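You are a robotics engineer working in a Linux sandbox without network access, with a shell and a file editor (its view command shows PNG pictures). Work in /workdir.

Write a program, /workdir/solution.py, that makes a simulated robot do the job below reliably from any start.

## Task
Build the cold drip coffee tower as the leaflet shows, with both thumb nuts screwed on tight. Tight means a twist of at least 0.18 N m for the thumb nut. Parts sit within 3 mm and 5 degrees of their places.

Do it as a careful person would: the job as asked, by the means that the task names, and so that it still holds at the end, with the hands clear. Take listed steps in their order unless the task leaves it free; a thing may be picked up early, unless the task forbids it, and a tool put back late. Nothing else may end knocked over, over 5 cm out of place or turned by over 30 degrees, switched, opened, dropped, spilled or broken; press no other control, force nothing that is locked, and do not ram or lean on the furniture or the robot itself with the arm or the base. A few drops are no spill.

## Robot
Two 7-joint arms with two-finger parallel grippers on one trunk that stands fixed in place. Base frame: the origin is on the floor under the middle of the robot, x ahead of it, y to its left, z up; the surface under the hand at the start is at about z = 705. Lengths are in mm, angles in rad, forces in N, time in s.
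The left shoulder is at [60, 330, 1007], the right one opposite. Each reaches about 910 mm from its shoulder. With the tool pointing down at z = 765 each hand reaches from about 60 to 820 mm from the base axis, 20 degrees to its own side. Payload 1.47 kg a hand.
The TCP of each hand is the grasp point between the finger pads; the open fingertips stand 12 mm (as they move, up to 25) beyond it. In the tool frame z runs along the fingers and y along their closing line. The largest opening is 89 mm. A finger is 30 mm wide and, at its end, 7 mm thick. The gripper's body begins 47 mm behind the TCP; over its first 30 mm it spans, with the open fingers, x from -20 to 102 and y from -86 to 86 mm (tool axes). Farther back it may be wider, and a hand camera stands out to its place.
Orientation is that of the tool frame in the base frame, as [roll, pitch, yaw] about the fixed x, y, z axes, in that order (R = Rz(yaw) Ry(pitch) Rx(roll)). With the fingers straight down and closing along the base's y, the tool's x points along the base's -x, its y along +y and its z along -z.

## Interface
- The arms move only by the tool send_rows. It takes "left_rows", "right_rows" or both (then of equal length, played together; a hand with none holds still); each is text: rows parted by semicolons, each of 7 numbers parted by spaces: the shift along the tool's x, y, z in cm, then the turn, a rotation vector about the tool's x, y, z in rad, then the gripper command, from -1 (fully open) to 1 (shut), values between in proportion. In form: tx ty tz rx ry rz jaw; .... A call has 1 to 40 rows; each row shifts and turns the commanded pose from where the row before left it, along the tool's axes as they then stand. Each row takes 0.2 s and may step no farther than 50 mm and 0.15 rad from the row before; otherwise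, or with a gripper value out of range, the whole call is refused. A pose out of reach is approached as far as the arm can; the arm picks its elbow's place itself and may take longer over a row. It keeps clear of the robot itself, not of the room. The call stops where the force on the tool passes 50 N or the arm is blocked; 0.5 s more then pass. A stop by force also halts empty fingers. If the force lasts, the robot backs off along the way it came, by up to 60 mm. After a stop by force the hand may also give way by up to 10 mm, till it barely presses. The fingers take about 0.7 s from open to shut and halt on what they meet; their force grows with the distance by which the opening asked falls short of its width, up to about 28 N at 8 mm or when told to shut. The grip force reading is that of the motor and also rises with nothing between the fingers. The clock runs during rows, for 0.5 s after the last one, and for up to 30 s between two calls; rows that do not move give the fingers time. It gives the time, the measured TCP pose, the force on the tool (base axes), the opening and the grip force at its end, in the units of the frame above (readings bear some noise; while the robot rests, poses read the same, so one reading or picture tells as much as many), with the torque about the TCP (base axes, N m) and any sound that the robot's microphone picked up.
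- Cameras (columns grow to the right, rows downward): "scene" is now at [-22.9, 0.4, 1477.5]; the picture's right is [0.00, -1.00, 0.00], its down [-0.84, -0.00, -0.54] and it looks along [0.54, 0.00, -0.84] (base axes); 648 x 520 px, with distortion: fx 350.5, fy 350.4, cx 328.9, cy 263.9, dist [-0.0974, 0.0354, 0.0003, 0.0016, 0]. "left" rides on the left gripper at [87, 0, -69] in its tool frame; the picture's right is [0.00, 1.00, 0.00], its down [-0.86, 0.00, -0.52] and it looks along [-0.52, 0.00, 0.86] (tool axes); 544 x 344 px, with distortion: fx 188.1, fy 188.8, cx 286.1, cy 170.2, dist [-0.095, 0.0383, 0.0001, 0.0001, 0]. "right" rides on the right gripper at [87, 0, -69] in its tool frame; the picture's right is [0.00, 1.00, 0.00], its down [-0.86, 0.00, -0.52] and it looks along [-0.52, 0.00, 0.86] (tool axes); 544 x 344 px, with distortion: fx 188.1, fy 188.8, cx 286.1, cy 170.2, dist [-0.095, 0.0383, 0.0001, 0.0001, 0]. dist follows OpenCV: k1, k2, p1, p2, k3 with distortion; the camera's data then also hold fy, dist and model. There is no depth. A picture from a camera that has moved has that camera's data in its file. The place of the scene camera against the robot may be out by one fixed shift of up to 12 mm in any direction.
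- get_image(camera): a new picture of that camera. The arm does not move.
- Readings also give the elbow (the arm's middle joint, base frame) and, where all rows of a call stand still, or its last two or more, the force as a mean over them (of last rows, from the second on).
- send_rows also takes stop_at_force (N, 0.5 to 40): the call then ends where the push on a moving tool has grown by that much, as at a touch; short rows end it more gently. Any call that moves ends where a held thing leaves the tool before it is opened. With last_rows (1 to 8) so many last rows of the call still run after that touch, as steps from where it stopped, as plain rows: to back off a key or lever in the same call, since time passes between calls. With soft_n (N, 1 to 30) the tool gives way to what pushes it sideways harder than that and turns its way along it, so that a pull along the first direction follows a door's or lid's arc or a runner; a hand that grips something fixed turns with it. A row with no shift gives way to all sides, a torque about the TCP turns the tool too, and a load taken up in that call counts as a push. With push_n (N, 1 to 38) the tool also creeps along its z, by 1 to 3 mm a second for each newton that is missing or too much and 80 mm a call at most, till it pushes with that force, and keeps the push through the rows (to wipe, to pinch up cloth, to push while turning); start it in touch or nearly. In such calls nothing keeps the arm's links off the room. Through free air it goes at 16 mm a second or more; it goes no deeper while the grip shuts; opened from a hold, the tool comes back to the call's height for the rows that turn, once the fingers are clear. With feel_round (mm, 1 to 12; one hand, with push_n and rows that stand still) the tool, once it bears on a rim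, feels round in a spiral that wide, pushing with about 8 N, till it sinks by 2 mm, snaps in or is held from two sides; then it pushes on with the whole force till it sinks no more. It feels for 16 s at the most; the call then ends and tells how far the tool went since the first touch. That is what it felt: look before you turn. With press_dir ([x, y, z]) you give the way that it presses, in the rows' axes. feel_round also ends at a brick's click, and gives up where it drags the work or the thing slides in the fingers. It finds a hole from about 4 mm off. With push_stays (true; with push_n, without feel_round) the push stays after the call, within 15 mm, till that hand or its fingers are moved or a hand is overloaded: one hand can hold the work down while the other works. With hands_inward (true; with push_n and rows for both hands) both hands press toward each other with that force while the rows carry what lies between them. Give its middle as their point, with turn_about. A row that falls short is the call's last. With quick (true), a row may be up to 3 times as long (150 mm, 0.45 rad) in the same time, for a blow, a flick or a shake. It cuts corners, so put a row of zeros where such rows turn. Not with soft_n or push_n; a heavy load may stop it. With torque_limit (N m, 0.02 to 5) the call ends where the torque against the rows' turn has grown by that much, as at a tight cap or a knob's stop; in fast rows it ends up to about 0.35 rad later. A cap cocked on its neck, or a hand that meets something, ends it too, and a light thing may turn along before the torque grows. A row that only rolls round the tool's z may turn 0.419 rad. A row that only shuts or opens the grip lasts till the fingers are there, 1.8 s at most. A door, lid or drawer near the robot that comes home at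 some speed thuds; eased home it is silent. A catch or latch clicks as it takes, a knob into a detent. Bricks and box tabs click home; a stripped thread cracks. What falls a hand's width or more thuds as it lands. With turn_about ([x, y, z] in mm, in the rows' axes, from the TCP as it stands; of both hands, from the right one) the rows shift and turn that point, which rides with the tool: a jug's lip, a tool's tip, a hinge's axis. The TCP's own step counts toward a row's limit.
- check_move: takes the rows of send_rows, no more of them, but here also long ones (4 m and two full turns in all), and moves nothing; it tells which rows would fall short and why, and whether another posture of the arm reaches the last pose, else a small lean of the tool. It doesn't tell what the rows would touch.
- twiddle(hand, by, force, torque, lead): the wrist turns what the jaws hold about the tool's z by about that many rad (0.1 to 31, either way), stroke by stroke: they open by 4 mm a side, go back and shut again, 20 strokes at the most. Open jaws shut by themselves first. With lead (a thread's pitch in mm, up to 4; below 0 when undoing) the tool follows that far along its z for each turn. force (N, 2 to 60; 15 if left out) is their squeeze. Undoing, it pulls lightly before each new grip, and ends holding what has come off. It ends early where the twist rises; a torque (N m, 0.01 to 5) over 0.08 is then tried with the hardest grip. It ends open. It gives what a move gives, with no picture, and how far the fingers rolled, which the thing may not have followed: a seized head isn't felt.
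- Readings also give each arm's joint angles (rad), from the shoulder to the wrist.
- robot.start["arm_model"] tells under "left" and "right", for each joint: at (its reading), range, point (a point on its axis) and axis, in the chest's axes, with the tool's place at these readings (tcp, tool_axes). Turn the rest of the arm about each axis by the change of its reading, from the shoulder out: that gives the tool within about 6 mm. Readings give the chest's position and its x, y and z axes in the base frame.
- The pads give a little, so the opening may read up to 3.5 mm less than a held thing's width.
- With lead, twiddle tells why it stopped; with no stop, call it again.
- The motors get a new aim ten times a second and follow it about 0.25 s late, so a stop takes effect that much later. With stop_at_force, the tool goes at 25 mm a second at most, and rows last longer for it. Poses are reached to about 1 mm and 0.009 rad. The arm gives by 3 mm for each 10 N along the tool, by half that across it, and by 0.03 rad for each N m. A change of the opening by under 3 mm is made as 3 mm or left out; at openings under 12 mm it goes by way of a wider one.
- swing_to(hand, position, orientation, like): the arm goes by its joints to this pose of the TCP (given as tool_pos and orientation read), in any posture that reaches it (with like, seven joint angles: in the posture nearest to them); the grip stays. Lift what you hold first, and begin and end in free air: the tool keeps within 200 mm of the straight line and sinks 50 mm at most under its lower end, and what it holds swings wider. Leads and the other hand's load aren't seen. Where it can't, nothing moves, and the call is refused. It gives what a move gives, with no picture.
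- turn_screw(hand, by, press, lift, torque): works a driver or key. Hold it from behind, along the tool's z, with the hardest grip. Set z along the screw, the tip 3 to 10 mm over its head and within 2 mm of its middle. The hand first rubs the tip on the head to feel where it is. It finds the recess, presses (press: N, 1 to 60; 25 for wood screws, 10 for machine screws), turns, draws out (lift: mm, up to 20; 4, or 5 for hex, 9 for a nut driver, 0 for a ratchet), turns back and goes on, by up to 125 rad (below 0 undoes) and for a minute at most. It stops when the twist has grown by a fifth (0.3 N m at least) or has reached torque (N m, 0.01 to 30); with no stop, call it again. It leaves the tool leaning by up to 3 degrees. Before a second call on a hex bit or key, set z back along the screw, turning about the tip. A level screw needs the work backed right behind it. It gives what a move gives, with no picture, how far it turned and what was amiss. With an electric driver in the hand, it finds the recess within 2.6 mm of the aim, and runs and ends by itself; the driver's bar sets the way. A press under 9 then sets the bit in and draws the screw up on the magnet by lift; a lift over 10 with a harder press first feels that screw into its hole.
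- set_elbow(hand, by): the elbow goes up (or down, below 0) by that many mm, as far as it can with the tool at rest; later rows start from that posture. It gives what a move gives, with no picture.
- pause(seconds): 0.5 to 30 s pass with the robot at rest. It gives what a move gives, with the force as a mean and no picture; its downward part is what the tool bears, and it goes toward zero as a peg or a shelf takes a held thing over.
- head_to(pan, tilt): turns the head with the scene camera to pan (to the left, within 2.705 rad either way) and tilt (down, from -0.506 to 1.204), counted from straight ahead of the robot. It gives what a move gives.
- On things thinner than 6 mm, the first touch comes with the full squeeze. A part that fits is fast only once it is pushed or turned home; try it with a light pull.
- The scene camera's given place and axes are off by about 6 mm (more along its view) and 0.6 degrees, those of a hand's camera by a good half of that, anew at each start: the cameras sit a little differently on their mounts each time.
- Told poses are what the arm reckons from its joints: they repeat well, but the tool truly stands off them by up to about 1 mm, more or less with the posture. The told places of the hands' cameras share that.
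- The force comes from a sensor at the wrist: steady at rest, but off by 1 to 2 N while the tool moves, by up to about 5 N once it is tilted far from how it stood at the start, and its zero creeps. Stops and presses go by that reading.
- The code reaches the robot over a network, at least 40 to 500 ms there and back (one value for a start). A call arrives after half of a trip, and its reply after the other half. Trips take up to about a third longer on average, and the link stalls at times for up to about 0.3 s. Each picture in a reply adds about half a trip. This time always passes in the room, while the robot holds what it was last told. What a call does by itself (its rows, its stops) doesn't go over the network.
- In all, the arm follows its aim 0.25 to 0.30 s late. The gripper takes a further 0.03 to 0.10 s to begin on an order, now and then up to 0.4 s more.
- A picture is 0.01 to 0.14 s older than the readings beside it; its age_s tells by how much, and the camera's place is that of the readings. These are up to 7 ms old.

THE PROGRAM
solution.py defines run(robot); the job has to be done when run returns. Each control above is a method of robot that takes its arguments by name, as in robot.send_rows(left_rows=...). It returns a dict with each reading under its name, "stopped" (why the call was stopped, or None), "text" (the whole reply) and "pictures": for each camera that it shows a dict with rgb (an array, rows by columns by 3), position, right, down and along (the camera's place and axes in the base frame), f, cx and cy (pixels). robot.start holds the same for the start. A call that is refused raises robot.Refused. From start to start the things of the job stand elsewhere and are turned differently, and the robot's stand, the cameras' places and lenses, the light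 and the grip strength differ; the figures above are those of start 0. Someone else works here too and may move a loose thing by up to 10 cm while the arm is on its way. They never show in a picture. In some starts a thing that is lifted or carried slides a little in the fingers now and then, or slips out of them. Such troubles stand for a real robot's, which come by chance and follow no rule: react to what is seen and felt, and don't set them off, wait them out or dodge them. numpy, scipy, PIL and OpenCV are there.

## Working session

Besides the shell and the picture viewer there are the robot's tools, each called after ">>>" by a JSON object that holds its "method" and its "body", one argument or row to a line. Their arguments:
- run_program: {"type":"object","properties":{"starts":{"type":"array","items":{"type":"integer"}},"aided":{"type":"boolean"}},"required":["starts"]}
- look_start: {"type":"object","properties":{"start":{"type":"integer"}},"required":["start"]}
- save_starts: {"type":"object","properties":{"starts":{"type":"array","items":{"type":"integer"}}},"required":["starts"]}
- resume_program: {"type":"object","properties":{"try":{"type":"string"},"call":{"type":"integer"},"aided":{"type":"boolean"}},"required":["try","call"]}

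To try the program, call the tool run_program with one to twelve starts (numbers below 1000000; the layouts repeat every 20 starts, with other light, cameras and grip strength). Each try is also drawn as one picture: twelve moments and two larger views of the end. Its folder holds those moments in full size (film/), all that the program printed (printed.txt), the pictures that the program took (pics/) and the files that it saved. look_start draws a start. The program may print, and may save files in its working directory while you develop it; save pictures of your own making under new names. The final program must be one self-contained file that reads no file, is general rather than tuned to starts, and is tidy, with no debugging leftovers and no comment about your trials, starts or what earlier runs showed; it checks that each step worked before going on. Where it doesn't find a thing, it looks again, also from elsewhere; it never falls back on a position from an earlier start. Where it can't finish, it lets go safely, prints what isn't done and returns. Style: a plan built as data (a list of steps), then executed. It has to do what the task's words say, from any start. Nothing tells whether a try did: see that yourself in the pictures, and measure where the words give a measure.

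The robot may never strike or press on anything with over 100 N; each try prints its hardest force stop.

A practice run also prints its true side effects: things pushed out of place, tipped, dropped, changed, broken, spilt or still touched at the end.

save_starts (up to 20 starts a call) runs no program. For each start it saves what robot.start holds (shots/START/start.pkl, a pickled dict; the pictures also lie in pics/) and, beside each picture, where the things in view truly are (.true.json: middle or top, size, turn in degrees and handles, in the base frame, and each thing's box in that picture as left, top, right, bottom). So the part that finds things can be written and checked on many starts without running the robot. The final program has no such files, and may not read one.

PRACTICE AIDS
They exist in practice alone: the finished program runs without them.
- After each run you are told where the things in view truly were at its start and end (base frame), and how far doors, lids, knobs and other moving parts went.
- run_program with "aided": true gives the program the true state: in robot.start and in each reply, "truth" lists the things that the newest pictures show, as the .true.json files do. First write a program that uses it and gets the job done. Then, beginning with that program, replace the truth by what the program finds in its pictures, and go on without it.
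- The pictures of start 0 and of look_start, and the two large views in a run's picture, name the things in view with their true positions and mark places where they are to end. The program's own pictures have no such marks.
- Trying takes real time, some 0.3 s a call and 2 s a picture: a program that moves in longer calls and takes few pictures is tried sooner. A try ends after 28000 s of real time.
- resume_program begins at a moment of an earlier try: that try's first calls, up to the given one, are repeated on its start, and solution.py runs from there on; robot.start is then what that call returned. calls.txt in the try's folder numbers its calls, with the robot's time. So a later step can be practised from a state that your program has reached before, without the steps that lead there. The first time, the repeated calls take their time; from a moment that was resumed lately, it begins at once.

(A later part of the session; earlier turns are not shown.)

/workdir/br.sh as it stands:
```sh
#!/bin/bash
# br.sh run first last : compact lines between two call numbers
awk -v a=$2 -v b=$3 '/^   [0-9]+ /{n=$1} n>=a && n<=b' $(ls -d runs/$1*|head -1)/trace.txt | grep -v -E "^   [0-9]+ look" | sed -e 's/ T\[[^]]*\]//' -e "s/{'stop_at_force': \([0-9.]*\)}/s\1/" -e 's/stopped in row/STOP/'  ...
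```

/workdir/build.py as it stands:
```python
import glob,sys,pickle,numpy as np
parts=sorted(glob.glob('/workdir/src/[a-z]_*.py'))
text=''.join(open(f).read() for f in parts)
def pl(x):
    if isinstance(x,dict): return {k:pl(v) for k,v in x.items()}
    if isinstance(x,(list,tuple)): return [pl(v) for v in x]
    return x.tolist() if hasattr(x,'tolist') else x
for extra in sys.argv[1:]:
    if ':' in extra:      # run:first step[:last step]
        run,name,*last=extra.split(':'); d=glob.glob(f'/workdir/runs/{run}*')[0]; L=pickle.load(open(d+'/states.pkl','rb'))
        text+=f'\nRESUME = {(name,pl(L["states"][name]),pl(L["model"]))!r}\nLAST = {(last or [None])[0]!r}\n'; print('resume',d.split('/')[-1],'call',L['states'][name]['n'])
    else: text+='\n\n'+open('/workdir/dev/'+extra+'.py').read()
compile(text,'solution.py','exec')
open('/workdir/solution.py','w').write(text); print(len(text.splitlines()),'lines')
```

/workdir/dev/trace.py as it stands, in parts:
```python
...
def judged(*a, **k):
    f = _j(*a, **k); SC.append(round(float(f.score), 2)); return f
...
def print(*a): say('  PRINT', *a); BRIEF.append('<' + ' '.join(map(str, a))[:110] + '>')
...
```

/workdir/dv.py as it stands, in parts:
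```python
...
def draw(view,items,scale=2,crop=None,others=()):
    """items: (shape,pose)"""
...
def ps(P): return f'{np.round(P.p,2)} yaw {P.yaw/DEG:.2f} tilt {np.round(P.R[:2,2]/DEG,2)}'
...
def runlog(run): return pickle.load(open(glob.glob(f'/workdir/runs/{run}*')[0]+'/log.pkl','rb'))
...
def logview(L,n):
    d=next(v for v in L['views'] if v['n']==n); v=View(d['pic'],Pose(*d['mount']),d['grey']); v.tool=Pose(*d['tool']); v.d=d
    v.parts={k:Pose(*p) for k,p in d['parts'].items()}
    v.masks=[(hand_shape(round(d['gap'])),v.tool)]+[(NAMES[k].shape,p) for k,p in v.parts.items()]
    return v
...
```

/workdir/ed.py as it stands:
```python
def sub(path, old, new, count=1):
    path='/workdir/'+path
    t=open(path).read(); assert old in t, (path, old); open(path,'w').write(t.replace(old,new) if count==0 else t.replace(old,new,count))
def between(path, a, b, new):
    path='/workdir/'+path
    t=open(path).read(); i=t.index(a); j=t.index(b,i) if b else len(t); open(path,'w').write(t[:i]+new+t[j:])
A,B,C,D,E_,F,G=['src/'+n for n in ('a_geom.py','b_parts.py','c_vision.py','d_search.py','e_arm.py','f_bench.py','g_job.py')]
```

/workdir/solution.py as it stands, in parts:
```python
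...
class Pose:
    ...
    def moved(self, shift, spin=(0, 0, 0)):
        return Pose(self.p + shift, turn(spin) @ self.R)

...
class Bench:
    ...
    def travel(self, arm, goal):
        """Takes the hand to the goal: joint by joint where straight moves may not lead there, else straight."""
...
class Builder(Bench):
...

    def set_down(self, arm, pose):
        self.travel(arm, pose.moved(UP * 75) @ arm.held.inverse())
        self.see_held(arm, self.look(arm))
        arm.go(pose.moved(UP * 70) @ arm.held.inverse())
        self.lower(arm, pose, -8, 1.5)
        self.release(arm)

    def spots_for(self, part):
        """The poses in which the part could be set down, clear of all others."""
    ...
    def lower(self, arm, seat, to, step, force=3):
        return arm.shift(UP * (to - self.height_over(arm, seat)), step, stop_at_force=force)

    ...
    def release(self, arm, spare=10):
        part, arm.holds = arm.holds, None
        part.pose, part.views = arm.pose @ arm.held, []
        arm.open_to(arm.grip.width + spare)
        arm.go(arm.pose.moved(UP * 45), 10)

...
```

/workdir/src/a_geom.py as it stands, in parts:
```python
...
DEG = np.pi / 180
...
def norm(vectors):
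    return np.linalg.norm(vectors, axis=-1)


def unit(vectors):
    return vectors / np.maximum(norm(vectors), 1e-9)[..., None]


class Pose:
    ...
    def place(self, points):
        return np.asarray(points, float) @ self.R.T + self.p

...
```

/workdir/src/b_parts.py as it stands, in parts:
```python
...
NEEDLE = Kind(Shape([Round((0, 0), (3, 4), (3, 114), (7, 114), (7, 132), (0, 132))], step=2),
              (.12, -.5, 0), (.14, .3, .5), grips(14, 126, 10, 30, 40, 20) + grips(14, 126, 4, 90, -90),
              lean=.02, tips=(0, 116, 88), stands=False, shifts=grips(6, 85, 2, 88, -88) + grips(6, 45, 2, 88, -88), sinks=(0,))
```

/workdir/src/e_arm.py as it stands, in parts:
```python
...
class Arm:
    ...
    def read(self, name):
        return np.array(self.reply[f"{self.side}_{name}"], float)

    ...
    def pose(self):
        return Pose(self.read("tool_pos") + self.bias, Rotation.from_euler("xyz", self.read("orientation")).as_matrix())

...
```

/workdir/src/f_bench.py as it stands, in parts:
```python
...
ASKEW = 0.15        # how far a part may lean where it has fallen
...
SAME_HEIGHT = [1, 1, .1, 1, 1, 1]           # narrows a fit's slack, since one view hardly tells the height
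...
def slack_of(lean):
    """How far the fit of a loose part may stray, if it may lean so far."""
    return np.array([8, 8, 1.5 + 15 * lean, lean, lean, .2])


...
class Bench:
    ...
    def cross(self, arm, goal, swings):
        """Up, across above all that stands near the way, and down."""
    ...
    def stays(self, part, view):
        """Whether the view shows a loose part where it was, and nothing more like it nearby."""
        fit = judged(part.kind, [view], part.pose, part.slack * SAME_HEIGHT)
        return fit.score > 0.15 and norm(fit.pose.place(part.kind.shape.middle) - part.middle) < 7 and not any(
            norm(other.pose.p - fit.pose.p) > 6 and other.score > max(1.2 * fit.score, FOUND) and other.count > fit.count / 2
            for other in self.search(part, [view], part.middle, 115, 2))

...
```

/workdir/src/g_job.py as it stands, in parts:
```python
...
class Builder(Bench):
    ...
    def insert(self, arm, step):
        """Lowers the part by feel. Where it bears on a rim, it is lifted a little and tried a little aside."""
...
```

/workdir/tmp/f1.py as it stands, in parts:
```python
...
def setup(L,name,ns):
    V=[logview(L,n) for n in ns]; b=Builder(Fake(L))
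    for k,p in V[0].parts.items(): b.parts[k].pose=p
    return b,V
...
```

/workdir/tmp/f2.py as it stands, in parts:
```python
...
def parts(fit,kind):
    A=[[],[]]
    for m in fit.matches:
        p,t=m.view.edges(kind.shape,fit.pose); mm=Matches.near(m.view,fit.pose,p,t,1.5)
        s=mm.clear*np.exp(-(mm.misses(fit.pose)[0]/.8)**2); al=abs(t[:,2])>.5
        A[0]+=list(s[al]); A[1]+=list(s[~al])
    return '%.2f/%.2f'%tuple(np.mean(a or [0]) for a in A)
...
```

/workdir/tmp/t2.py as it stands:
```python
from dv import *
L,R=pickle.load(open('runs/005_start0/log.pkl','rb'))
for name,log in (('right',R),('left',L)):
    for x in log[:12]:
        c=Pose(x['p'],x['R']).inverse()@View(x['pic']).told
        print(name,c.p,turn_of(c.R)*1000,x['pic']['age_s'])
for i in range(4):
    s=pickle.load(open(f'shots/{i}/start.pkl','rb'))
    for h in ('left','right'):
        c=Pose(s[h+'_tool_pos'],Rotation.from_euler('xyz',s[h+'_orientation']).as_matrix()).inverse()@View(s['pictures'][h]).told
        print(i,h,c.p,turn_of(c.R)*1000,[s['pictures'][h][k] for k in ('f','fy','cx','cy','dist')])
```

```bash
cd /workdir; cat dv.py; cat tmp/f1.py
```

```text
import glob,pickle,json,sys,time
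import lib
from lib import stack,ortho,dirs
for f in sorted(glob.glob('/workdir/src/[a-z]_*.py')): exec(compile(open(f).read(),f,'exec'))
np.set_printoptions(precision=2,suppress=True,linewidth=200)
def draw(view,items,scale=2,crop=None,others=()):
    """items: (shape,pose)"""
    im=cv2.resize(np.clip(view.image,0,255).astype(np.uint8)[:,:,::-1],None,fx=scale,fy=scale,interpolation=cv2.INTER_CUBIC)
    allp=[]
    for shape,pose in items:
        p,t=view.edges(shape,pose)
        if not len(p): continue
        uv=(view.project(pose.place(p))+0.5)*scale-0.5; allp.append(uv)
        for q in uv: cv2.circle(im,tuple(np.round(q).astype(int)),1 if scale>3 else 0,(255,0,255),-1)
    if crop is not None and allp:
        uv=np.vstack(allp); a=np.maximum(uv.min(0)-crop*scale,0).astype(int); b=(uv.max(0)+crop*scale).astype(int); im=im[a[1]:b[1],a[0]:b[0]]
    return im
def ps(P): return f'{np.round(P.p,2)} yaw {P.yaw/DEG:.2f} tilt {np.round(P.R[:2,2]/DEG,2)}'
MOUNT0={'right':Pose([-3.43,2.68,-4.1],turn(np.array([-.16,-.1,.4])*DEG)),'left':Pose([-1.38,2.2,-.39],turn(np.array([-.57,.16,-.1])*DEG))}
def calpic(p,mount):
    c=View(p,mount).camera; q=dict(p); q.update(position=c.p,right=c.R[:,0],down=c.R[:,1],along=c.R[:,2]); return q
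SH={'tower base':BASE,'long post':LONG_POST,'short post':SHORT_POST,'drip jug':JUG,'jug funnel':FUNNEL,'cup shelf':CUP_SHELF,'grounds cup':CUP,'sieve disc':SIEVE,'cup lid':CUP_LID,'flask shelf':FLASK_SHELF,'water flask':FLASK,'valve needle':NEEDLE,'flask lid':FLASK_LID,'thumb nut':NUT}
KIND=dict(SH); SH={k:v.shape for k,v in KIND.items()}
def truepose(t): return upright(np.array(t['centre'])-[0,0,t['size'][2]/2],t['yaw']*DEG)
def toolpose(r,h): return Pose(r[h+'_tool_pos'],Rotation.from_euler('xyz',r[h+'_orientation']).as_matrix())
def runlog(run): return pickle.load(open(glob.glob(f'/workdir/runs/{run}*')[0]+'/log.pkl','rb'))
NAMES={s.name:s.kind for s in PLAN}; NAMES['tower base']=BASE
def logview(L,n):
    d=next(v for v in L['views'] if v['n']==n); v=View(d['pic'],Pose(*d['mount']),d['grey']); v.tool=Pose(*d['tool']); v.d=d
    v.parts={k:Pose(*p) for k,p in d['parts'].items()}
    v.masks=[(hand_shape(round(d['gap'])),v.tool)]+[(NAMES[k].shape,p) for k,p in v.parts.items()]
    return v
class Fake:
    def __init__(s,L): s.start=L['model']
def rebuilt(run,name):
    L=runlog(run); b=Builder(Fake(L)); st=L['states'][name]
    for k,(p,R,placed) in st['parts'].items(): b.parts[k].pose,b.parts[k].placed=Pose(p,R),placed
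    return b,next(s for s in PLAN if s.name==name)
exec(open('/workdir/dv.py').read())
import re
def cases(run):
    L=runlog(run); lines=open(glob.glob(f'runs/{run}*')[0]+'/trace.txt').read().splitlines(); out=[]
    for i,l in enumerate(lines):
        if l.startswith('  find_again') and '[' in l:
            name=l[13:l.index(' [')]; near=np.array([float(x) for x in l[l.index('[')+1:-1].split()])
            ns=[int(x.split()[0]) for x in lines[i:i+40] if x.endswith(' look')][:3]
            if len(ns)==3: out.append((L,name,near,ns))
    return out
def setup(L,name,ns):
    V=[logview(L,n) for n in ns]; b=Builder(Fake(L))
    for k,p in V[0].parts.items(): b.parts[k].pose=p
    return b,V
def tru(V,name,pose):
    k=NAMES[name]; mid=pose.place([0,0,k.shape.height/2])
    T=[(norm(np.array(t['centre'])-mid),t['tilt']) for v in V for t in v.d['truth'] or [] if KIND.get(t['name']) is k]
    return '%.0f/%d'%min(T) if T else '-'
if __name__=='__main__':
  for run in sys.argv[1:]:
    for L,name,near,ns in cases(run):
        b,V=setup(L,name,ns); t0=time.time()
        F=b.search(b.parts[name],V,near,200,4,True)
        print(f'{name:18s}{time.time()-t0:3.0f}s',' | '.join(f'{f.score:.2f} n{f.count} t{f.pose.tilt/DEG:.0f} d{norm((f.pose.place(NAMES[name].shape.middle)-near)[:2]):.0f} e{tru(V,name,f.pose)}' for f in F[:4]))
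```

```bash
cd /workdir; cat > tmp/n1.py <<'EOF'
exec(open('/workdir/tmp/f1.py').read().split("if __name__")[0])
L=runlog('038')
for ns,n in (((1192,1194,1196),1201),((1205,1207,1210),1214),((1218,1220,1223),1228)):
    v=logview(L,n); P=v.parts['valve needle']; sl=slack_of(ASKEW)
    fit=judged(NEEDLE,[v],P,sl*SAME_HEIGHT)
    m=NEEDLE.shape.middle
    print(n,ps(P),'| fit',ps(fit.pose),round(fit.score,2),fit.count,'d',fit.pose.place(m)-P.place(m), 'tilt',fit.pose.tilt/DEG)
    print([ (t['centre'],t['tilt'],t['size']) for t in v.d['truth'] if 'needle' in t['name']], P.place(m))
    V=[logview(L,k) for k in ns]+[v]
    f2=judged(NEEDLE,V,P,sl); print('   all',f2.pose.place(m),f2.pose.tilt/DEG,f2.score, 'low',f2.pose.place(NEEDLE.shape.points)[:,2].min())
    cv2.imwrite(f'tmp/n_{n}.png',np.hstack([cv2.resize(draw(v,[(NEEDLE.shape,Q)],4,25),(500,500)) for Q in (P,fit.pose,f2.pose)]))
EOF
OMP_NUM_THREADS=1 python3 tmp/n1.py
```

```text
1201 [444.37  91.06 756.18] yaw -175.55 tilt [54.4   3.81] | fit [445.91  90.68 756.07] yaw -175.80 tilt [49.26  3.34] 0.48 244 d [ -4.58  -0.94 -13.77] tilt 120.49585341233708
[([508.0, 95.0, 733.0], 106, [14.0, 14.0, 132.0])] [508.93  95.58 735.3 ]
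   all [509.05  95.33 735.33] 108.21978402024511 0.43977509356434014 low 708.711687075564
1214 [443.04  90.54 755.71] yaw -173.52 tilt [54.9   4.23] | fit [441.5   91.5  755.73] yaw -174.82 tilt [51.9   3.07] 0.43 245 d [-5.1  -0.42 -9.76] tilt 114.84296707905982
[([508.0, 95.0, 733.0], 106, [14.0, 14.0, 132.0])] [508.19  95.56 736.88]
   all [509.54  95.73 735.41] 107.31818315437785 0.43114538144006975 low 709.7169348923211
1228 [442.93  90.3  755.15] yaw 161.04 tilt [55.    4.36] | fit [441.12  87.51 755.06] yaw 175.39 tilt [47.07  7.29] 0.48 246 d [-11.24   0.69 -19.53] tilt 123.76669638311728
[([508.0, 95.0, 733.0], 106, [14.0, 14.0, 132.0])] [508.19  95.48 736.77]
   all [509.02  95.63 734.45] 106.23279245785218 0.4520585037636876 low 709.9209799399954
```

```bash
cd /workdir; cat > tmp/e52.py <<'EOF'
import sys; sys.path.insert(0,'/workdir')
from ed import *
sub(F,'''        return fit.score > 0.15 and norm(fit.pose.place(part.kind.shape.middle) - part.middle) < 7 and not any(
''','''        aside = np.cross(fit.pose.place(part.kind.shape.middle) - part.middle, unit(part.middle - view.camera.p))
        return fit.score > 0.15 and norm(aside) < 6.5 and not any(
''')
EOF
python3 tmp/e52.py
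cat > tmp/n2.py <<'EOF'
exec(open('/workdir/tmp/f1.py').read().split("if __name__")[0])
L=runlog('038')
for n in (1201,1214,1228):
    b,V=setup(L,'valve needle',[n]); b.base.pose=V[0].parts['tower base']
    print(n,b.stays(b.parts['valve needle'],V[0]))
EOF
OMP_NUM_THREADS=1 python3 tmp/n2.py; python3 build.py trace topple t1 "038_start143:valve needle"
```

```text
1201 True
1214 True
1228 True
resume 038_start143 call 1174
1622 lines
```

>>> {"method": "resume_program", "body": {
  "try": "038_start143",
  "call": 1174,
  "aided": true
}}

```text
start 143: the program ran to its end; ended at 2025 s after 61 calls; force stops 0; side effects: none; picture: runs/039_start143/film.png
truly, at the start (base frame, mm): tower base middle [491.0, -140.0, 717.0], turned -80.0 degrees; long post middle [600.0, -337.0, 792.0], turned -86.0 degrees; short post middle [609.0, -477.0, 762.0], turned -86.0 degrees; long post middle [605.0, -407.0, 792.0], turned -86.0 degrees; short post middle [614.0, -546.0, 762.0], turned -86.0 degrees; drip jug middle [562.0, 53.0, 749.0], turned -85.0 degrees; jug funnel middle [379.0, 45.0, 719.0], turned -85.0 degrees; cup shelf middle [352.0, -393.0, 718.0], turned -87.0 degrees; grounds cup middle [558.0, 155.0, 741.0], turned -85.0 degrees; sieve disc middle [457.0, 197.0, 734.0], turned -85.0 degrees; cup lid middle [372.0, 140.0, 719.0], turned -85.0 degrees; flask shelf middle [525.0, -407.0, 723.0], turned -86.0 degrees; water flask middle [546.0, 256.0, 761.0], turned -85.0 degrees; valve needle middle [468.0, 98.0, 775.0], turned -85.0 degrees; flask lid middle [364.0, 234.0, 719.0], turned -85.0 degrees; thumb nut middle [449.0, -552.0, 718.0], turned -86.0 degrees
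truly, at the end (base frame, mm): tower base middle [491.0, -140.0, 717.0], turned -80.0 degrees; long post middle [503.0, -209.0, 797.0], turned 9.0 degrees; short post middle [479.0, -71.0, 919.0], turned 5.0 degrees; long post middle [479.0, -71.0, 797.0], turned -83.0 degrees; short post middle [502.0, -209.0, 919.0], turned 10.0 degrees; drip jug middle [492.0, -141.0, 763.0], turned -106.0 degrees; jug funnel middle [492.0, -141.0, 806.0], turned -91.0 degrees; cup shelf middle [491.0, -140.0, 860.0], turned 99.0 degrees; grounds cup middle [490.0, -141.0, 868.0], turned -89.0 degrees; sieve disc middle [491.0, -142.0, 865.0], turned -22.0 degrees; cup lid middle [298.0, -196.0, 715.0], turned -131.0 degrees; flask shelf middle [491.0, -140.0, 957.0], turned 99.0 degrees; water flask middle [546.0, 256.0, 761.0], turned -85.0 degrees; valve needle middle [468.0, 98.0, 775.0], turned -85.0 degrees; flask lid middle [364.0, 234.0, 719.0], turned -85.0 degrees; thumb nut middle [335.0, -111.0, 718.0], turned 68.0 degrees
 left arm stopped on its way: it fell short>, SHORT@1178, <valve needle: the left arm stopped on its way: it fell short>, SHORT@1179, <valve needle: the left arm stopped on its way: it fell short>, SHORT@1180, <valve needle: the left arm stopped on its way: it fell short>, SHORT@1181, <valve needle: the left arm stopped on its way: it fell short>, SHORT@1182, <valve needle: the left arm stopped on its way: it fell short>, SHORT@1183, <valve needle: the left arm stopped on its way: it fell short>, SHORT@1184, <valve needle: the left arm stopped on its way: it fell short>, SHORT@1185, <valve needle: the left arm stopped on its way: it fell short>, SHORT@1186, <valve needle: the left arm stopped on its way: it fell short>, <TROUBLE valve needle: no success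 in 10 attempts>, SHORT@1187, <withdrawing: the left arm stopped on its way: it fell short>, SHORT@1188, <withdrawing: the left arm stopped on its way: it fell short>, SHORT@1189, <withdrawing: the left arm stopped on its way: it fell short>, SHORT@1190, <withdrawing: the left arm stopped on its way: it fell short>, SHORT@1191, <withdrawing: the left arm stopped on its way: it fell short>, SHORT@1192, <withdrawing: the left arm stopped on its way: it fell short>, SHORT@1193, <withdrawing: the left arm stopped on its way: it fell short>, SHORT@1194, <withdrawing: the left arm stopped on its way: it fell short>, SHORT@1195, <withdrawing: the left arm stopped on its way: it fell short>, SHORT@1196, <withdrawing: the left arm stopped on its way: it fell short>, <Stopped: withdrawing: no success in 10 attempts. Not in place: valve needle, flask lid>, SHORT@1197, <withdrawing: the left arm stopped on its way: it fell short>, SHORT@1198, <withdrawing: the left arm stopped on its way: it fell short>, SHORT@1199, <withdrawing: the left arm stopped on its way: it fell short>, SHORT@1200, <withdrawing: the left arm stopped on its way: it fell short>, SHORT@1201, <withdrawing: the left arm stopped on its way: it fell short>, SHORT@1202, <withdrawing: the left arm stopped on its way: it fell short>, SHORT@1203, <withdrawing: the left arm stopped on its way: it fell short>, SHORT@1204, <withdrawing: the left arm stopped on its way: it fell short>, SHORT@1205, <withdrawing: the left arm stopped on its way: it fell short>, SHORT@1206, <withdrawing: the left arm stopped on its way: it fell short>, <TROUBLE withdrawing: no success in 10 attempts>, <Stopped: withdrawing: no success in 10 attempts. The hands may not be clear.>
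```

```bash
cd /workdir; head -24 runs/039*/trace.txt | cut -c1-250; wc -l runs/038*/calls.txt runs/036_start143/calls.txt; head -5 runs/038*/calls.txt | cut -c1-200; sed -n 825,830p runs/038*/calls.txt | cut -c1-150; tail -2 runs/038*/calls.txt | cut -c1-150
```

```text
   1175 send l [ 488.2  174.5 1326.2] F[ 0.8  0.7 -0.3] T[-80. 110. -20.] gap 88.7 j6 1.9 el 1295   
   1176 send r [ 378.8  148.7 1059.6] F[-0.6  0.3  0.8] T[-60. -90.  10.] gap 88.7 j6 1.7 el 1233   
== valve needle at call 1176
  pick valve needle left grip 0 [467.6  97.8 705. ] y-15.2 t[ 0.6 -0.5] tilt 1
   1177 send l [ 484.   163.2 1275.7] F[ 0.9  0.7 -0.1] T[-80. 120. -20.] gap 88.7 j6 1.6 el 1304   
      SHORT row 2 (row 2: the arm would meet the other arm; short by 27.0 mm and 0.017 rad)
  PRINT valve needle: the left arm stopped on its way: it fell short
  pick valve needle right grip 1 [467.6  97.8 705. ] y29.8 t[ 0.6 -0.5] tilt 1
   1178 send l [ 483.9  163.3 1275.9] F[ 0.8  0.8 -0.1] T[-80. 120. -20.] gap 88.7 j6 1.6 el 1304   
      SHORT row 1 (row 1: the arm would meet the other arm; short by 39.0 mm and 0.035 rad)
  PRINT valve needle: the left arm stopped on its way: it fell short
  pick valve needle right grip 1 [467.6  97.8 705. ] y29.8 t[ 0.6 -0.5] tilt 1
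   1179 send l [ 483.9  163.3 1275.9] F[0.8 0.7 0. ] T[-50. 110. -20.] gap 88.7 j6 1.6 el 1304   
      SHORT row 1 (row 1: the arm would meet the other arm; short by 39.0 mm and 0.035 rad)
  PRINT valve needle: the left arm stopped on its way: it fell short
  pick valve needle right grip 1 [467.6  97.8 705. ] y29.8 t[ 0.6 -0.5] tilt 1
   1180 send l [ 483.9  163.3 1275.9] F[ 0.8  0.7 -0.2] T[-70. 110. -20.] gap 88.7 j6 1.6 el 1304   
      SHORT row 1 (row 1: the arm would meet the other arm; short by 39.0 mm and 0.035 rad)
  PRINT valve needle: the left arm stopped on its way: it fell short
  pick valve needle right grip 1 [467.6  97.8 705. ] y29.8 t[ 0.6 -0.5] tilt 1
   1181 send l [ 483.9  163.3 1275.9] F[ 0.6  0.8 -0.1] T[-80.  90. -20.] gap 88.7 j6 1.6 el 1304   
      SHORT row 1 (row 1: the arm would meet the other arm; short by 39.0 mm and 0.035 rad)
  PRINT valve needle: the left arm stopped on its way: it fell short
  pick valve needle right grip 1 [467.6  97.8 705. ] y29.8 t[ 0.6 -0.5] tilt 1
 1337 runs/038_start143/calls.txt
 1212 runs/036_start143/calls.txt
 2549 total
1 3.5 s swing_to
2 7.7 s swing_to
3 7.8 s get_image
4 16.0 s send_rows
5 16.1 s get_image
825 1338.4 s send_rows
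826 1338.6 s get_image
827 1339.5 s send_rows
828 1340.4 s send_rows
829 1344.8 s send_rows
830 1346.8 s send_rows
1336 2372.5 s send_rows
1337 2374.3 s swing_to
```

```bash
cd /workdir; echo "TOPPLE.update({'valve needle': (110, (0, 25, 0))})" > dev/t2.py; python3 build.py trace topple t2
```

```text
1618 lines
```

>>> {"method": "run_program", "body": {
  "starts": [103,118],
  "aided": true
}}

```text
start 103: the program ran to its end; ended at 1702 s after 848 calls; force stops 0; side effects: none; picture: runs/040_start103/film.png
truly, at the start (base frame, mm): tower base middle [491.0, -140.0, 717.0], turned -80.0 degrees; long post middle [600.0, -337.0, 792.0], turned -86.0 degrees; short post middle [609.0, -477.0, 762.0], turned -86.0 degrees; long post middle [605.0, -407.0, 792.0], turned -86.0 degrees; short post middle [614.0, -546.0, 762.0], turned -86.0 degrees; drip jug middle [562.0, 53.0, 749.0], turned -85.0 degrees; jug funnel middle [379.0, 45.0, 719.0], turned -85.0 degrees; cup shelf middle [352.0, -393.0, 718.0], turned -87.0 degrees; grounds cup middle [558.0, 155.0, 741.0], turned -85.0 degrees; sieve disc middle [457.0, 197.0, 734.0], turned -85.0 degrees; cup lid middle [372.0, 140.0, 719.0], turned -85.0 degrees; flask shelf middle [525.0, -407.0, 723.0], turned -86.0 degrees; water flask middle [546.0, 256.0, 761.0], turned -85.0 degrees; valve needle middle [468.0, 98.0, 775.0], turned -85.0 degrees; flask lid middle [364.0, 234.0, 719.0], turned -85.0 degrees; thumb nut middle [449.0, -552.0, 718.0], turned -86.0 degrees
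truly, at the end (base frame, mm): tower base middle [491.0, -140.0, 717.0], turned -80.0 degrees; long post middle [502.0, -209.0, 797.0], turned 8.0 degrees; short post middle [479.0, -71.0, 919.0], turned 10.0 degrees; long post middle [479.0, -71.0, 797.0], turned -80.0 degrees; short post middle [502.0, -209.0, 919.0], turned -83.0 degrees; drip jug middle [490.0, -141.0, 763.0], turned -100.0 degrees; jug funnel middle [490.0, -141.0, 806.0], turned -90.0 degrees; cup shelf middle [491.0, -140.0, 860.0], turned 99.0 degrees; grounds cup middle [492.0, -140.0, 868.0], turned -43.0 degrees; cup lid middle [492.0, -140.0, 903.0], turned -103.0 degrees; flask shelf middle [491.0, -141.0, 957.0], turned 99.0 degrees; water flask middle [491.0, -141.0, 993.0], turned -119.0 degrees; valve needle middle [373.0, -140.0, 710.0], turned 0.0 degrees; flask lid middle [491.0, -141.0, 1048.0], turned -106.0 degrees; thumb nut middle [502.0, -209.0, 972.0], turned -65.0 degrees; thumb nut middle [479.0, -71.0, 972.0], turned -44.0 degrees
jug funnel 3.1, first long post -2.1 x2, flask shelf 2.4 x5 slid, 0.25/17, 0.25/17, <valve needle: toppled>, [tilt 107 true [ 2.7 -0.1 -3.7] 105], set_down, <valve needle: the hand met something on its way to the valve needle>, [tilt 109 true [ -2.9 -14.5 -20. ] 88], SHORT@718, <valve needle: the left arm stopped on its way: it fell short>, <valve needle: the valve needle was not where it had been>, [tilt 116 true None], <valve needle: the valve needle was not where it had been>, <TROUBLE the valve needle is not to be found>, END, <The tower is built.>

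start 118: the program ran to its end; ended at 1271 s after 745 calls; force stops 0; side effects: none; picture: runs/040_start118/film.png
truly, at the start (base frame, mm): tower base middle [442.0, 15.0, 717.0], turned -87.0 degrees; long post middle [553.0, -193.0, 792.0], turned -96.0 degrees; short post middle [539.0, -332.0, 762.0], turned -96.0 degrees; long post middle [546.0, -263.0, 792.0], turned -96.0 degrees; short post middle [532.0, -402.0, 762.0], turned -96.0 degrees; drip jug middle [524.0, 199.0, 749.0], turned -86.0 degrees; jug funnel middle [341.0, 193.0, 719.0], turned -86.0 degrees; cup shelf middle [309.0, -240.0, 721.0], turned 117.0 degrees; grounds cup middle [521.0, 301.0, 741.0], turned -86.0 degrees; sieve disc middle [421.0, 344.0, 734.0], turned -86.0 degrees; cup lid middle [334.0, 288.0, 719.0], turned -86.0 degrees; flask shelf middle [467.0, -250.0, 723.0], turned -96.0 degrees; water flask middle [510.0, 402.0, 761.0], turned -86.0 degrees; valve needle middle [430.0, 245.0, 775.0], turned -86.0 degrees; flask lid middle [328.0, 382.0, 719.0], turned -86.0 degrees; thumb nut middle [368.0, -380.0, 718.0], turned -96.0 degrees
truly, at the end (base frame, mm): tower base middle [442.0, 15.0, 717.0], turned -87.0 degrees; long post middle [446.0, -55.0, 797.0], turned -177.0 degrees; short post middle [439.0, 84.0, 919.0], turned 3.0 degrees; long post middle [439.0, 84.0, 797.0], turned 3.0 degrees; short post middle [446.0, -55.0, 919.0], turned -88.0 degrees; drip jug middle [443.0, 15.0, 763.0], turned -98.0 degrees; jug funnel middle [443.0, 15.0, 806.0], turned -98.0 degrees; cup shelf middle [442.0, 14.0, 860.0], turned 92.0 degrees; grounds cup middle [443.0, 15.0, 868.0], turned -159.0 degrees; cup lid middle [443.0,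 16.0, 903.0], turned -174.0 degrees; flask shelf middle [443.0, 14.0, 957.0], turned -87.0 degrees; water flask middle [443.0, 15.0, 993.0], turned -114.0 degrees; valve needle middle [443.0, 14.0, 1011.0], turned -160.0 degrees; flask lid middle [444.0, 15.0, 1048.0], turned -53.0 degrees; thumb nut middle [446.0, -55.0, 972.0], turned -80.0 degrees; thumb nut middle [439.0, 84.0, 972.0], turned -64.0 degrees
SHORT@76, <jug funnel: the left arm stopped on its way: it fell short>, second long post -1.5 x2, flask shelf 2.6 x5 slid, 0.22/19, 0.22/19, <valve needle: toppled>, [tilt 90 true [ 1.5 -1.5 -0.7] 88], END, <The tower is built.>
```

```bash
cd /workdir; ./br.sh 040_start118 68 84; echo; ./br.sh 040_start103 690 740
```

```text
 68 send l [437.9 17.7 820.9] F[ 0.1 -0.2 -0.6] gap 51.5 j6 -0.1 el 1282 s3 
 lined up, off [0. 0.4 0.1]
 69 send l [438.4 17.7 811.5] F[ 0.2 -0.1 0.6] gap 51.5 j6 -0.1 el 1278 s3.0 STOP 12 (left hand): the force on the tool changed by as much a
 lowered to -1.2 for -5.0 STOP
 70 send l [438.3 17.6 811.5] F[ 0.2 -0.1 0.2] gap 62.4 j6 -0.1 el 1278 
 71 send l [437.2 18. 856.5] F[ 0. -0.1 0. ] gap 62.4 j6 0.0 el 1291 
 72 send l [437.2 18. 856.5] F[0.3 0.1 0.3] gap 88.8 j6 0.0 el 1291 
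 placed [443.1 15.1 723. ] y-27.2 t[-0.1 -0. ] off [ 0.9 0.2 -0.9] [0.67] true [ 0. -0.1 -0. ] 0
== jug funnel at call 73
 pick jug funnel left grip 0 [341. 193.4 708.9] y-30.0 t[-0. -0.] tilt 0
 74 send l [437. 17.7 885.6] F[ 0.2 -0.3 0.2] gap 88.8 j6 0.1 el 1295 
 75 send l [335.7 196.8 883.7] F[ 0.2 -0.4 0.4] gap 88.8 j6 0.3 el 1241 
 76 send l [336. 196.8 883.8] F[ 0.1 -0.4 0.2] gap 88.8 j6 0.3 el 1242 
 SHORT row 1 (row 1: the arm would meet the robot's body; short by 23.0 mm and 0.0 rad)
 PRINT jug funnel: the left arm stopped on its way: it fell short
 pick jug funnel right grip 1 [341. 193.4 708.9] y30.0 t[-0. -0.] tilt 0
 77 send l [336. 197.2 900.3] F[ 0. -0.1 0.3] gap 88.8 j6 0.4 el 1226 
 78 swin l [ 379.9 414.3 1088.9] F[-0.1 -0.2 -0.1] gap 88.8 j6 1.3 el 1273 
 79 swin l [ 379.9 415.3 1090.2] F[0. 0. 0.2] gap 88.8 j6 1.3 el 1273 
 80 send r [332.6 188.8 869.2] F[1. 0.6 0.5] gap 88.8 j6 0.1 el 1236 
 81 send r [333.5 188.7 836.7] F[1. 0.6 0.3] gap 88.8 j6 -0.0 el 1222 
 82 send r [333.6 188.6 836.7] F[0.7 0.6 0.3] gap 70.1 j6 0.0 el 1222 
 stays True [0.39] 0.38
 track jug funnel moved [-0.1 -0.2 -0. ] [340.9 193.2 708.9] y30.0 t[-0. -0.1] true [ 0.1 -0.2 0.1] 0
 84 send r [332.7 189.1 767. ] F[1. 0.5 0.2] gap 70.1 j6 -0.1 el 1183 s6 

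 690 send r [ 343.9 -72.1 1020.3] F[-0.3 -0.7 -0.2] gap 29.7 j6 1.1 el 1225 
 691 send r [ 343.4 -212.4 1020.4] F[-0.2 -0.6 -0.2] gap 29.7 j6 1.1 el 1200 
 692 send r [ 344.5 -212.3 1003.9] F[-0.3 -0.5 0. ] gap 29.7 j6 1.0 el 1200 
 694 send r [ 344.6 -212.4 1005.4] F[-0.5 -0.7 0.1] gap 29.7 j6 1.0 el 1200 
 695 send r [ 299.2 -142.2 1004.7] F[-0.4 -0.8 -0.2] gap 29.7 j6 1.2 el 1174 
 696 send r [ 299.4 -143.2 944. ] F[-0.5 -0.8 -0.1] gap 29.7 j6 1.0 el 1177 
 698 send r [ 299.3 -143.3 975.4] F[-0.4 -0.6 -0.3] gap 29.7 j6 1.1 el 1174 
 699 send r [ 378.4 -539.4 1088.8] F[-0.5 -0.5 -0.2] gap 29.7 j6 1.3 el 1293 
 700 swin r [ 379.7 -539.2 1090.4] F[-0.5 -0.6 -0.2] gap 29.7 j6 1.3 el 1294 
 701 send l [441.1 70.9 995.5] F[-0.4 0.2 0.1] gap 15.8 j6 0.7 el 1300 
 703 send l [423. 260.9 959.8] F[-0.3 -0.2 0.4] gap 15.8 j6 0.6 el 1274 
 705 send l [352.9 161.4 974.5] F[-0.3 0. 0.2] gap 15.8 j6 0.8 el 1248 
 707 send l [ 380.6 261.6 1089.6] F[-0.3 -0.2 0.3] gap 15.8 j6 1.3 el 1271 
 708 swin l [ 380.4 260.4 1089.8] F[-0.3 -0.2 0.1] gap 15.8 j6 1.3 el 1271 
 709 send r [ 440.7 -349.8 994.1] F[-0.3 -0.8 -0.1] gap 29.7 j6 0.7 el 1269 
 711 send r [ 421.8 -539.8 960.4] F[-0.2 -0.7 -0.2] gap 29.7 j6 0.6 el 1297 
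 713 send r [ 351.2 -440.2 974.8] F[-0.3 -0.8 0. ] gap 29.7 j6 0.8 el 1227 
 found again [378.8 -63.3 752. ] y85.6 t[ -2.5 -54. ] tilt 109 true [ -2.9 -14.5 -20. ] 88
 pick valve needle left grip 5 [378.8 -63.3 752. ] y85.6 t[ -2.5 -54. ] tilt 109
 715 send r [ 380.1 -539.3 1089.5] F[-0.4 -0.3 -0.2] gap 29.7 j6 1.3 el 1294 
 716 swin r [ 380.1 -539.1 1089.5] F[-0.4 -0.4 -0.1] gap 29.7 j6 1.3 el 1294 
 717 send l [ 380.2 260.6 1110. ] F[-0.1 -0.2 0.1] gap 15.8 j6 1.4 el 1273 
 718 send l [ 373.7 -118.4 1107.1] F[-0.2 -0.1 0.2] gap 15.8 j6 2.2 el 1179 
 SHORT row 13 (row 13: the arm is stretched; short by 33.0 mm and 0.14 rad)
 PRINT valve needle: the left arm stopped on its way: it fell short
 pick valve needle right grip 6 [378.8 -63.3 752. ] y-94.4 t[ -2.5 -54. ] tilt 109
 719 send l [ 380.6 261.4 1090.8] F[ 0. -0.4 0.1] gap 15.8 j6 1.3 el 1271 
 720 swin l [ 379.8 261.5 1089.7] F[ 0. -0.4 0. ] gap 15.8 j6 1.3 el 1271 
 721 send r [ 380.1 -539.3 1095.8] F[-0.3 -0.3 -0.3] gap 29.7 j6 1.3 el 1294 
 722 send r [ 371.8 -152.2 1093.1] F[-0.8 0.3 0. ] gap 29.7 j6 1.4 el 1283 
 723 send r [ 372.2 -151.7 872.7] F[-0.7 0.2 0. ] gap 29.7 j6 0.7 el 1301 
 724 send r [ 372.2 -151.8 872.8] F[-0.5 0.2 -0.1] gap 21.4 j6 0.7 el 1301 
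 stays False [0.13] 0
 PRINT valve needle: the valve needle was not where it had been
 find_again valve needle [ 375.8 -127.4 729.4]
 726 send r [ 372.2 -151.8 872.8] F[-0.6 0.2 -0.1] gap 21.4 j6 0.7 el 1301 
 727 send r [ 372.9 -151.7 945.3] F[-0.8 0.2 0. ] gap 21.4 j6 0.9 el 1291 
 728 send r [ 372.8 -151.7 1109.5] F[-0.5 0.2 0. ] gap 21.4 j6 1.4 el 1284 
 729 send r [ 345.2 -57.4 1109.5] F[-0.4 -0.9 0. ] gap 21.4 j6 1.3 el 1220 
 730 send r [ 345.2 -58. 1004.9] F[-0.7 -0.8 -0.2] gap 21.4 j6 1.1 el 1203 
 732 send r [ 343.9 -198.3 1019.8] F[-0.7 -0.3 0. ] gap 21.4 j6 1.1 el 1186 
 734 send r [ 299.5 -127.6 990. ] F[-0.4 -0.6 -0.4] gap 21.4 j6 1.2 el 1155 
 735 send r [ 300.2 -129. 945.4] F[-0.5 -0.9 -0.3] gap 21.4 j6 1.1 el 1157 
 737 send r [ 300. -128.6 974.8] F[-0.5 -0.6 -0.2] gap 21.4 j6 1.1 el 1155 
 738 send r [ 379.3 -540. 1089.3] F[-0.2 -0.4 -0.2] gap 21.4 j6 1.3 el 1294 
 739 swin r [ 380.2 -539.1 1090.3] F[-0.6 -0.4 -0.2] gap 21.4 j6 1.3 el 1294 
 740 send l [442.8 69.9 994.8] F[-0.4 -0.1 0.3] gap 15.8 j6 0.7 el 1301 
```

```bash
cd /workdir; W=170 ./br.sh 040_start103 640 690 | grep -v "^ [0-9]* look"
```

```text
 641 send l [462.7 102.1 871.9] F[-0.2 0. -0.3] gap 13.9 j6 0.1 el 1302 
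 642 send l [462.5 101.6 981.8] F[-0.5 0. -0.6] gap 13.9 j6 0.5 el 1299 
 643 send l [462.7 102.5 981.7] F[-0.2 0. -0.4] gap 13.9 j6 1.0 el 1304 
 644 send l [462.6 102.6 981.5] F[-0.1 0. 0.1] gap 20.1 j6 1.0 el 1304 
 TEXT heard: thud
 PRINT valve needle: toppled
 find_again valve needle [436.1 98.5 914.6]
 645 send l [462.6 102.6 981.5] F[-0.1 0.1 0.1] gap 30.0 j6 1.0 el 1304 
 646 send l [462.6 102.6 981.5] F[-0.2 0. 0.1] gap 30.0 j6 1.0 el 1304 
 647 send l [406.3 168.4 944.7] F[-0.3 -0.2 0.1] gap 30.0 j6 0.6 el 1286 
 649 send l [ 406.2 28.5 1035.5] F[-0.3 0.1 0.2] gap 30.0 j6 0.9 el 1299 
 651 send l [327.4 99. 945.2] F[-0.1 -0.1 0.2] gap 30.0 j6 0.7 el 1269 
 found again [447.5 99.5 755.3] y-173.0 t[54.5 4.9] tilt 107 true [ 2.7 -0.1 -3.7] 105
 pick valve needle left grip 5 [447.5 99.5 755.3] y-173.0 t[54.5 4.9] tilt 107
 653 send l [535.5 109.9 898.9] F[-0.4 0. 0.3] gap 30.0 j6 1.4 el 1239 
 654 send l [536.5 108.9 877.7] F[-0.1 0. 0. ] gap 30.0 j6 1.3 el 1235 
 655 send l [536.5 108.9 877.9] F[-0.1 -0.1 0. ] gap 22.1 j6 1.3 el 1235 
 stays True [0.51] 0.1
 track valve needle moved [ 0.7 0.5 -0. ] [448.2 100. 755.3] y-173.1 t[54.4 4.8] true [ 2.2 -0.5 -3.2] 105
 657 send l [536.5 107.8 805.7] F[-0.2 0. 0.2] gap 22.1 j6 1.2 el 1213 s6 
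 stays True [0.47] 0.14
 track valve needle moved [0.1 0. 0. ] [448.3 100. 755.3] y-173.1 t[54.3 4.8] true [ 2.2 -0.6 -2.8] 105
 659 send l [536.9 109. 750.9] F[-0.2 -0.1 0. ] gap 22.1 j6 1.1 el 1190 s6 
 track valve needle moved [-0.1 -0. -0.3] [448.2 100. 755. ] y-173.2 t[54.2 4.7] true [ 2.4 -0.4 -2.3] 105
 661 send l [536.8 108.9 751. ] F[-0.2 0. 0. ] gap 5.9 j6 1.1 el 1190 
 663 send l [536.5 108.6 775.9] F[ 0.1 0. -0.5] gap 5.9 j6 1.1 el 1200 
 set_down [ 372.4 -207.3 708.3] y90.0 t[ 0. 57.3]
 664 send l [ 536.3 109. 1095. ] F[ 0. 0.3 -0.2] gap 5.9 j6 2.0 el 1229 
 665 send l [ 372.3 -122.9 1095. ] F[-0.4 0.2 -0.4] gap 5.9 j6 1.5 el 1274 
 666 send l [ 371.8 -122. 810.3] F[-0.2 -0.1 -0.5] gap 5.9 j6 0.8 el 1242 
 held d is [ 371.1 -207. 782.6] y93.4 t[ 0.2 57.3] 0.66 0.67 true [ 0.7 2.1 -1.1] 85
 668 send l [ 373.3 -122.5 806.4] F[-0.3 -0.2 -0.3] gap 5.9 j6 0.8 el 1241 
 669 send l [ 373.8 -121.8 746.4] F[-0.2 -0.2 -0.3] gap 5.6 j6 0.7 el 1217 s3 
 670 send l [ 373.7 -122.4 734.8] F[-0.2 -0.3 0.2] gap 5.6 j6 0.6 el 1211 s3 STOP 10 (left hand): the force on the tool changed by as much as 
 lowered to -1.2 for -8 STOP
 671 send l [ 373.7 -121.4 734.8] F[-0.1 -0.2 0.1] gap 15.8 j6 0.6 el 1212 
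 672 send l [ 373.2 -122.3 780.4] F[-0.2 0. -0.1] gap 15.8 j6 0.7 el 1231 
 pick valve needle right grip 3 [ 373.6 -207.4 707.1] y93.9 t[-0.2 57.3] tilt 88
 673 send l [ 372.6 -120.4 1095.5] F[-0.1 -0.2 -0.4] gap 15.8 j6 1.5 el 1275 
 674 send l [ 379.5 260.2 1094.2] F[-0.3 -0.2 0.2] gap 15.8 j6 1.3 el 1269 
 675 send l [ 379.5 261.4 1090.1] F[-0.5 -0.2 0.2] gap 15.8 j6 1.3 el 1269 
 676 swin l [ 380.1 261.1 1089.6] F[-0.4 -0.2 0.2] gap 15.8 j6 1.3 el 1271 
 677 send r [ 371.6 -82.2 1079.7] F[-0.6 -0.3 -0.2] gap 88.8 j6 1.4 el 1298 
 678 send r [373.2 -82.9 838.1] F[-0.6 -0.1 0. ] gap 88.8 j6 0.7 el 1302 
 679 send r [373.3 -83. 838.3] F[-0.5 -0.3 -0.1] gap 29.7 j6 0.7 el 1302 
 stays True [0.36] 0.06
 track valve needle moved [-1.2 -4.1 -0.1] [ 372.4 -211.6 707. ] y-93.0 t[ 0.8 57.1] true [-0.3 5.8 7.6] 88
 681 send r [373.1 -85.3 755.3] F[-0.4 -0.2 -0.2] gap 29.7 j6 0.5 el 1278 s6 
 stays True [0.42] 0
 track valve needle moved [ 3.7 1.5 -0.3] [ 376.1 -210. 706.7] y-94.8 t[-1. 57.2] true [-2. 4.1 5.8] 88
 683 send r [372.6 -83.2 730.7] F[-0.8 -0.3 1.1] gap 29.7 j6 0.5 el 1267 s6 STOP 7 (right hand): the force on the tool changed by as much as 
 PRINT valve needle: the hand met something on its way to the valve needle
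 find_again valve needle [ 374.9 -142.1 704.1]
 684 send r [372.7 -83.2 730.7] F[-0.7 0. 0.3] gap 29.7 j6 0.5 el 1267 
 685 send r [372.2 -84.9 944.7] F[-0.6 -0.4 -0.3] gap 29.7 j6 1.1 el 1301 
 686 send r [ 372.2 -85. 1095.3] F[-0.6 -0.5 -0.1] gap 29.7 j6 1.5 el 1300 
 687 send r [ 344.4 -73.2 1094.8] F[-0.4 -0.7 -0.1] gap 29.7 j6 1.3 el 1233 
 688 send r [ 343.6 -72.2 1004.1] F[-0.3 -0.8 0. ] gap 29.7 j6 1.0 el 1225 
 690 send r [ 343.9 -72.1 1020.3] F[-0.3 -0.7 -0.2] gap 29.7 j6 1.1 el 1225 
```

```bash
cd /workdir; ls -la --time-style=full-iso runs/040*/ | grep -E "film.png|trace.txt|runs"; ls -ld --time-style=full-iso runs/03[6-9]* runs/040*; uptime
```

```text
runs/040_start103/:
-rw-r--r--  1 agent agent  1583012 1970-01-01 00:00:00.000000000 +0000 film.png
-rw-r--r--  1 agent agent    93552 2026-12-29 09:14:31.813106008 +0000 trace.txt
runs/040_start118/:
-rw-r--r--  1 agent agent  1496161 1970-01-01 00:00:00.000000000 +0000 film.png
-rw-r--r--  1 agent agent    85909 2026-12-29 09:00:03.679674415 +0000 trace.txt
drwxr-xr-x 4 agent agent 4096 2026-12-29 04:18:26.221513700 +0000 runs/036_start143
drwxr-xr-x 4 agent agent 4096 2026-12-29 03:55:01.633576778 +0000 runs/036_start148
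drwxr-xr-x 4 agent agent 4096 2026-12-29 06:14:43.461200360 +0000 runs/037_start143
drwxr-xr-x 4 agent agent 4096 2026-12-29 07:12:47.221043908 +0000 runs/038_start143
drwxr-xr-x 4 agent agent 4096 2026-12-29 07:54:32.664931391 +0000 runs/039_start143
drwxr-xr-x 4 agent agent 4096 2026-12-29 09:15:40.368712788 +0000 runs/040_start103
drwxr-xr-x 4 agent agent 4096 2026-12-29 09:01:03.128752184 +0000 runs/040_start118
 09:17:49 up  6:41,  0 users,  load average: 0.00, 0.11, 0.17
```

```bash
cd /workdir; ls -l --time-style=full-iso runs/03[2-5]*/trace.txt | awk '{print $6,$7,$9}' | sort; cat > tmp/e53.py <<'EOF'
import sys; sys.path.insert(0,'/workdir')
from ed import *
sub(G,'''    def set_down(self, arm, pose):
        self.travel(''','''    def set_down(self, arm, pose):
        part = arm.holds
        self.travel(''')
sub(G,'''        self.lower(arm, pose, -8, 1.5)
        self.release(arm)
''','''        self.lower(arm, pose, -8, 1.5)
        self.release(arm)
        part.pose = pose.moved((part.middle - pose.place(part.kind.shape.middle)) * [1, 1, 0])      # it settles
''')
EOF
python3 tmp/e53.py; python3 build.py; awk 'length>120{print FILENAME":"FNR": "length}' solution.py; python3 -m pyflakes solution.py 2>&1 | head
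```

```text
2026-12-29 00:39:44.158125080 runs/032_start107/trace.txt
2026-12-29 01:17:45.877971443 runs/033_start121/trace.txt
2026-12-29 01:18:47.998009279 runs/033_start120/trace.txt
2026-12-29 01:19:30.112272654 runs/033_start128/trace.txt
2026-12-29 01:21:03.685652329 runs/033_start126/trace.txt
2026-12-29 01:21:57.029315837 runs/033_start124/trace.txt
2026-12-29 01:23:36.355146204 runs/033_start125/trace.txt
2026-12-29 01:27:29.477963883 runs/033_start134/trace.txt
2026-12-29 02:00:31.459085331 runs/034_start123/trace.txt
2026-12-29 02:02:46.231488997 runs/034_start122/trace.txt
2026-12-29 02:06:40.704235368 runs/034_start137/trace.txt
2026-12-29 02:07:16.319789389 runs/034_start136/trace.txt
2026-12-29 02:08:38.410795014 runs/034_start139/trace.txt
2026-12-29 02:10:04.144996738 runs/034_start138/trace.txt
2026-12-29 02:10:41.462207335 runs/034_start135/trace.txt
1489 lines
solution.py:293: 136
solution.py:316: 122
solution.py:318: 127
solution.py:324: 128
solution.py:510: 122
solution.py:594: 125
solution.py:624: 126
solution.py:971: 121
solution.py:997: 130
solution.py:1036: 125
solution.py:1042: 121
solution.py:1061: 121
solution.py:1172: 123
solution.py:1233: 127
solution.py:1293: 128
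solution.py:1343: 121
solution.py:1363: 121
solution.py:1372: 126
python3.13: No module named pyflakes
```

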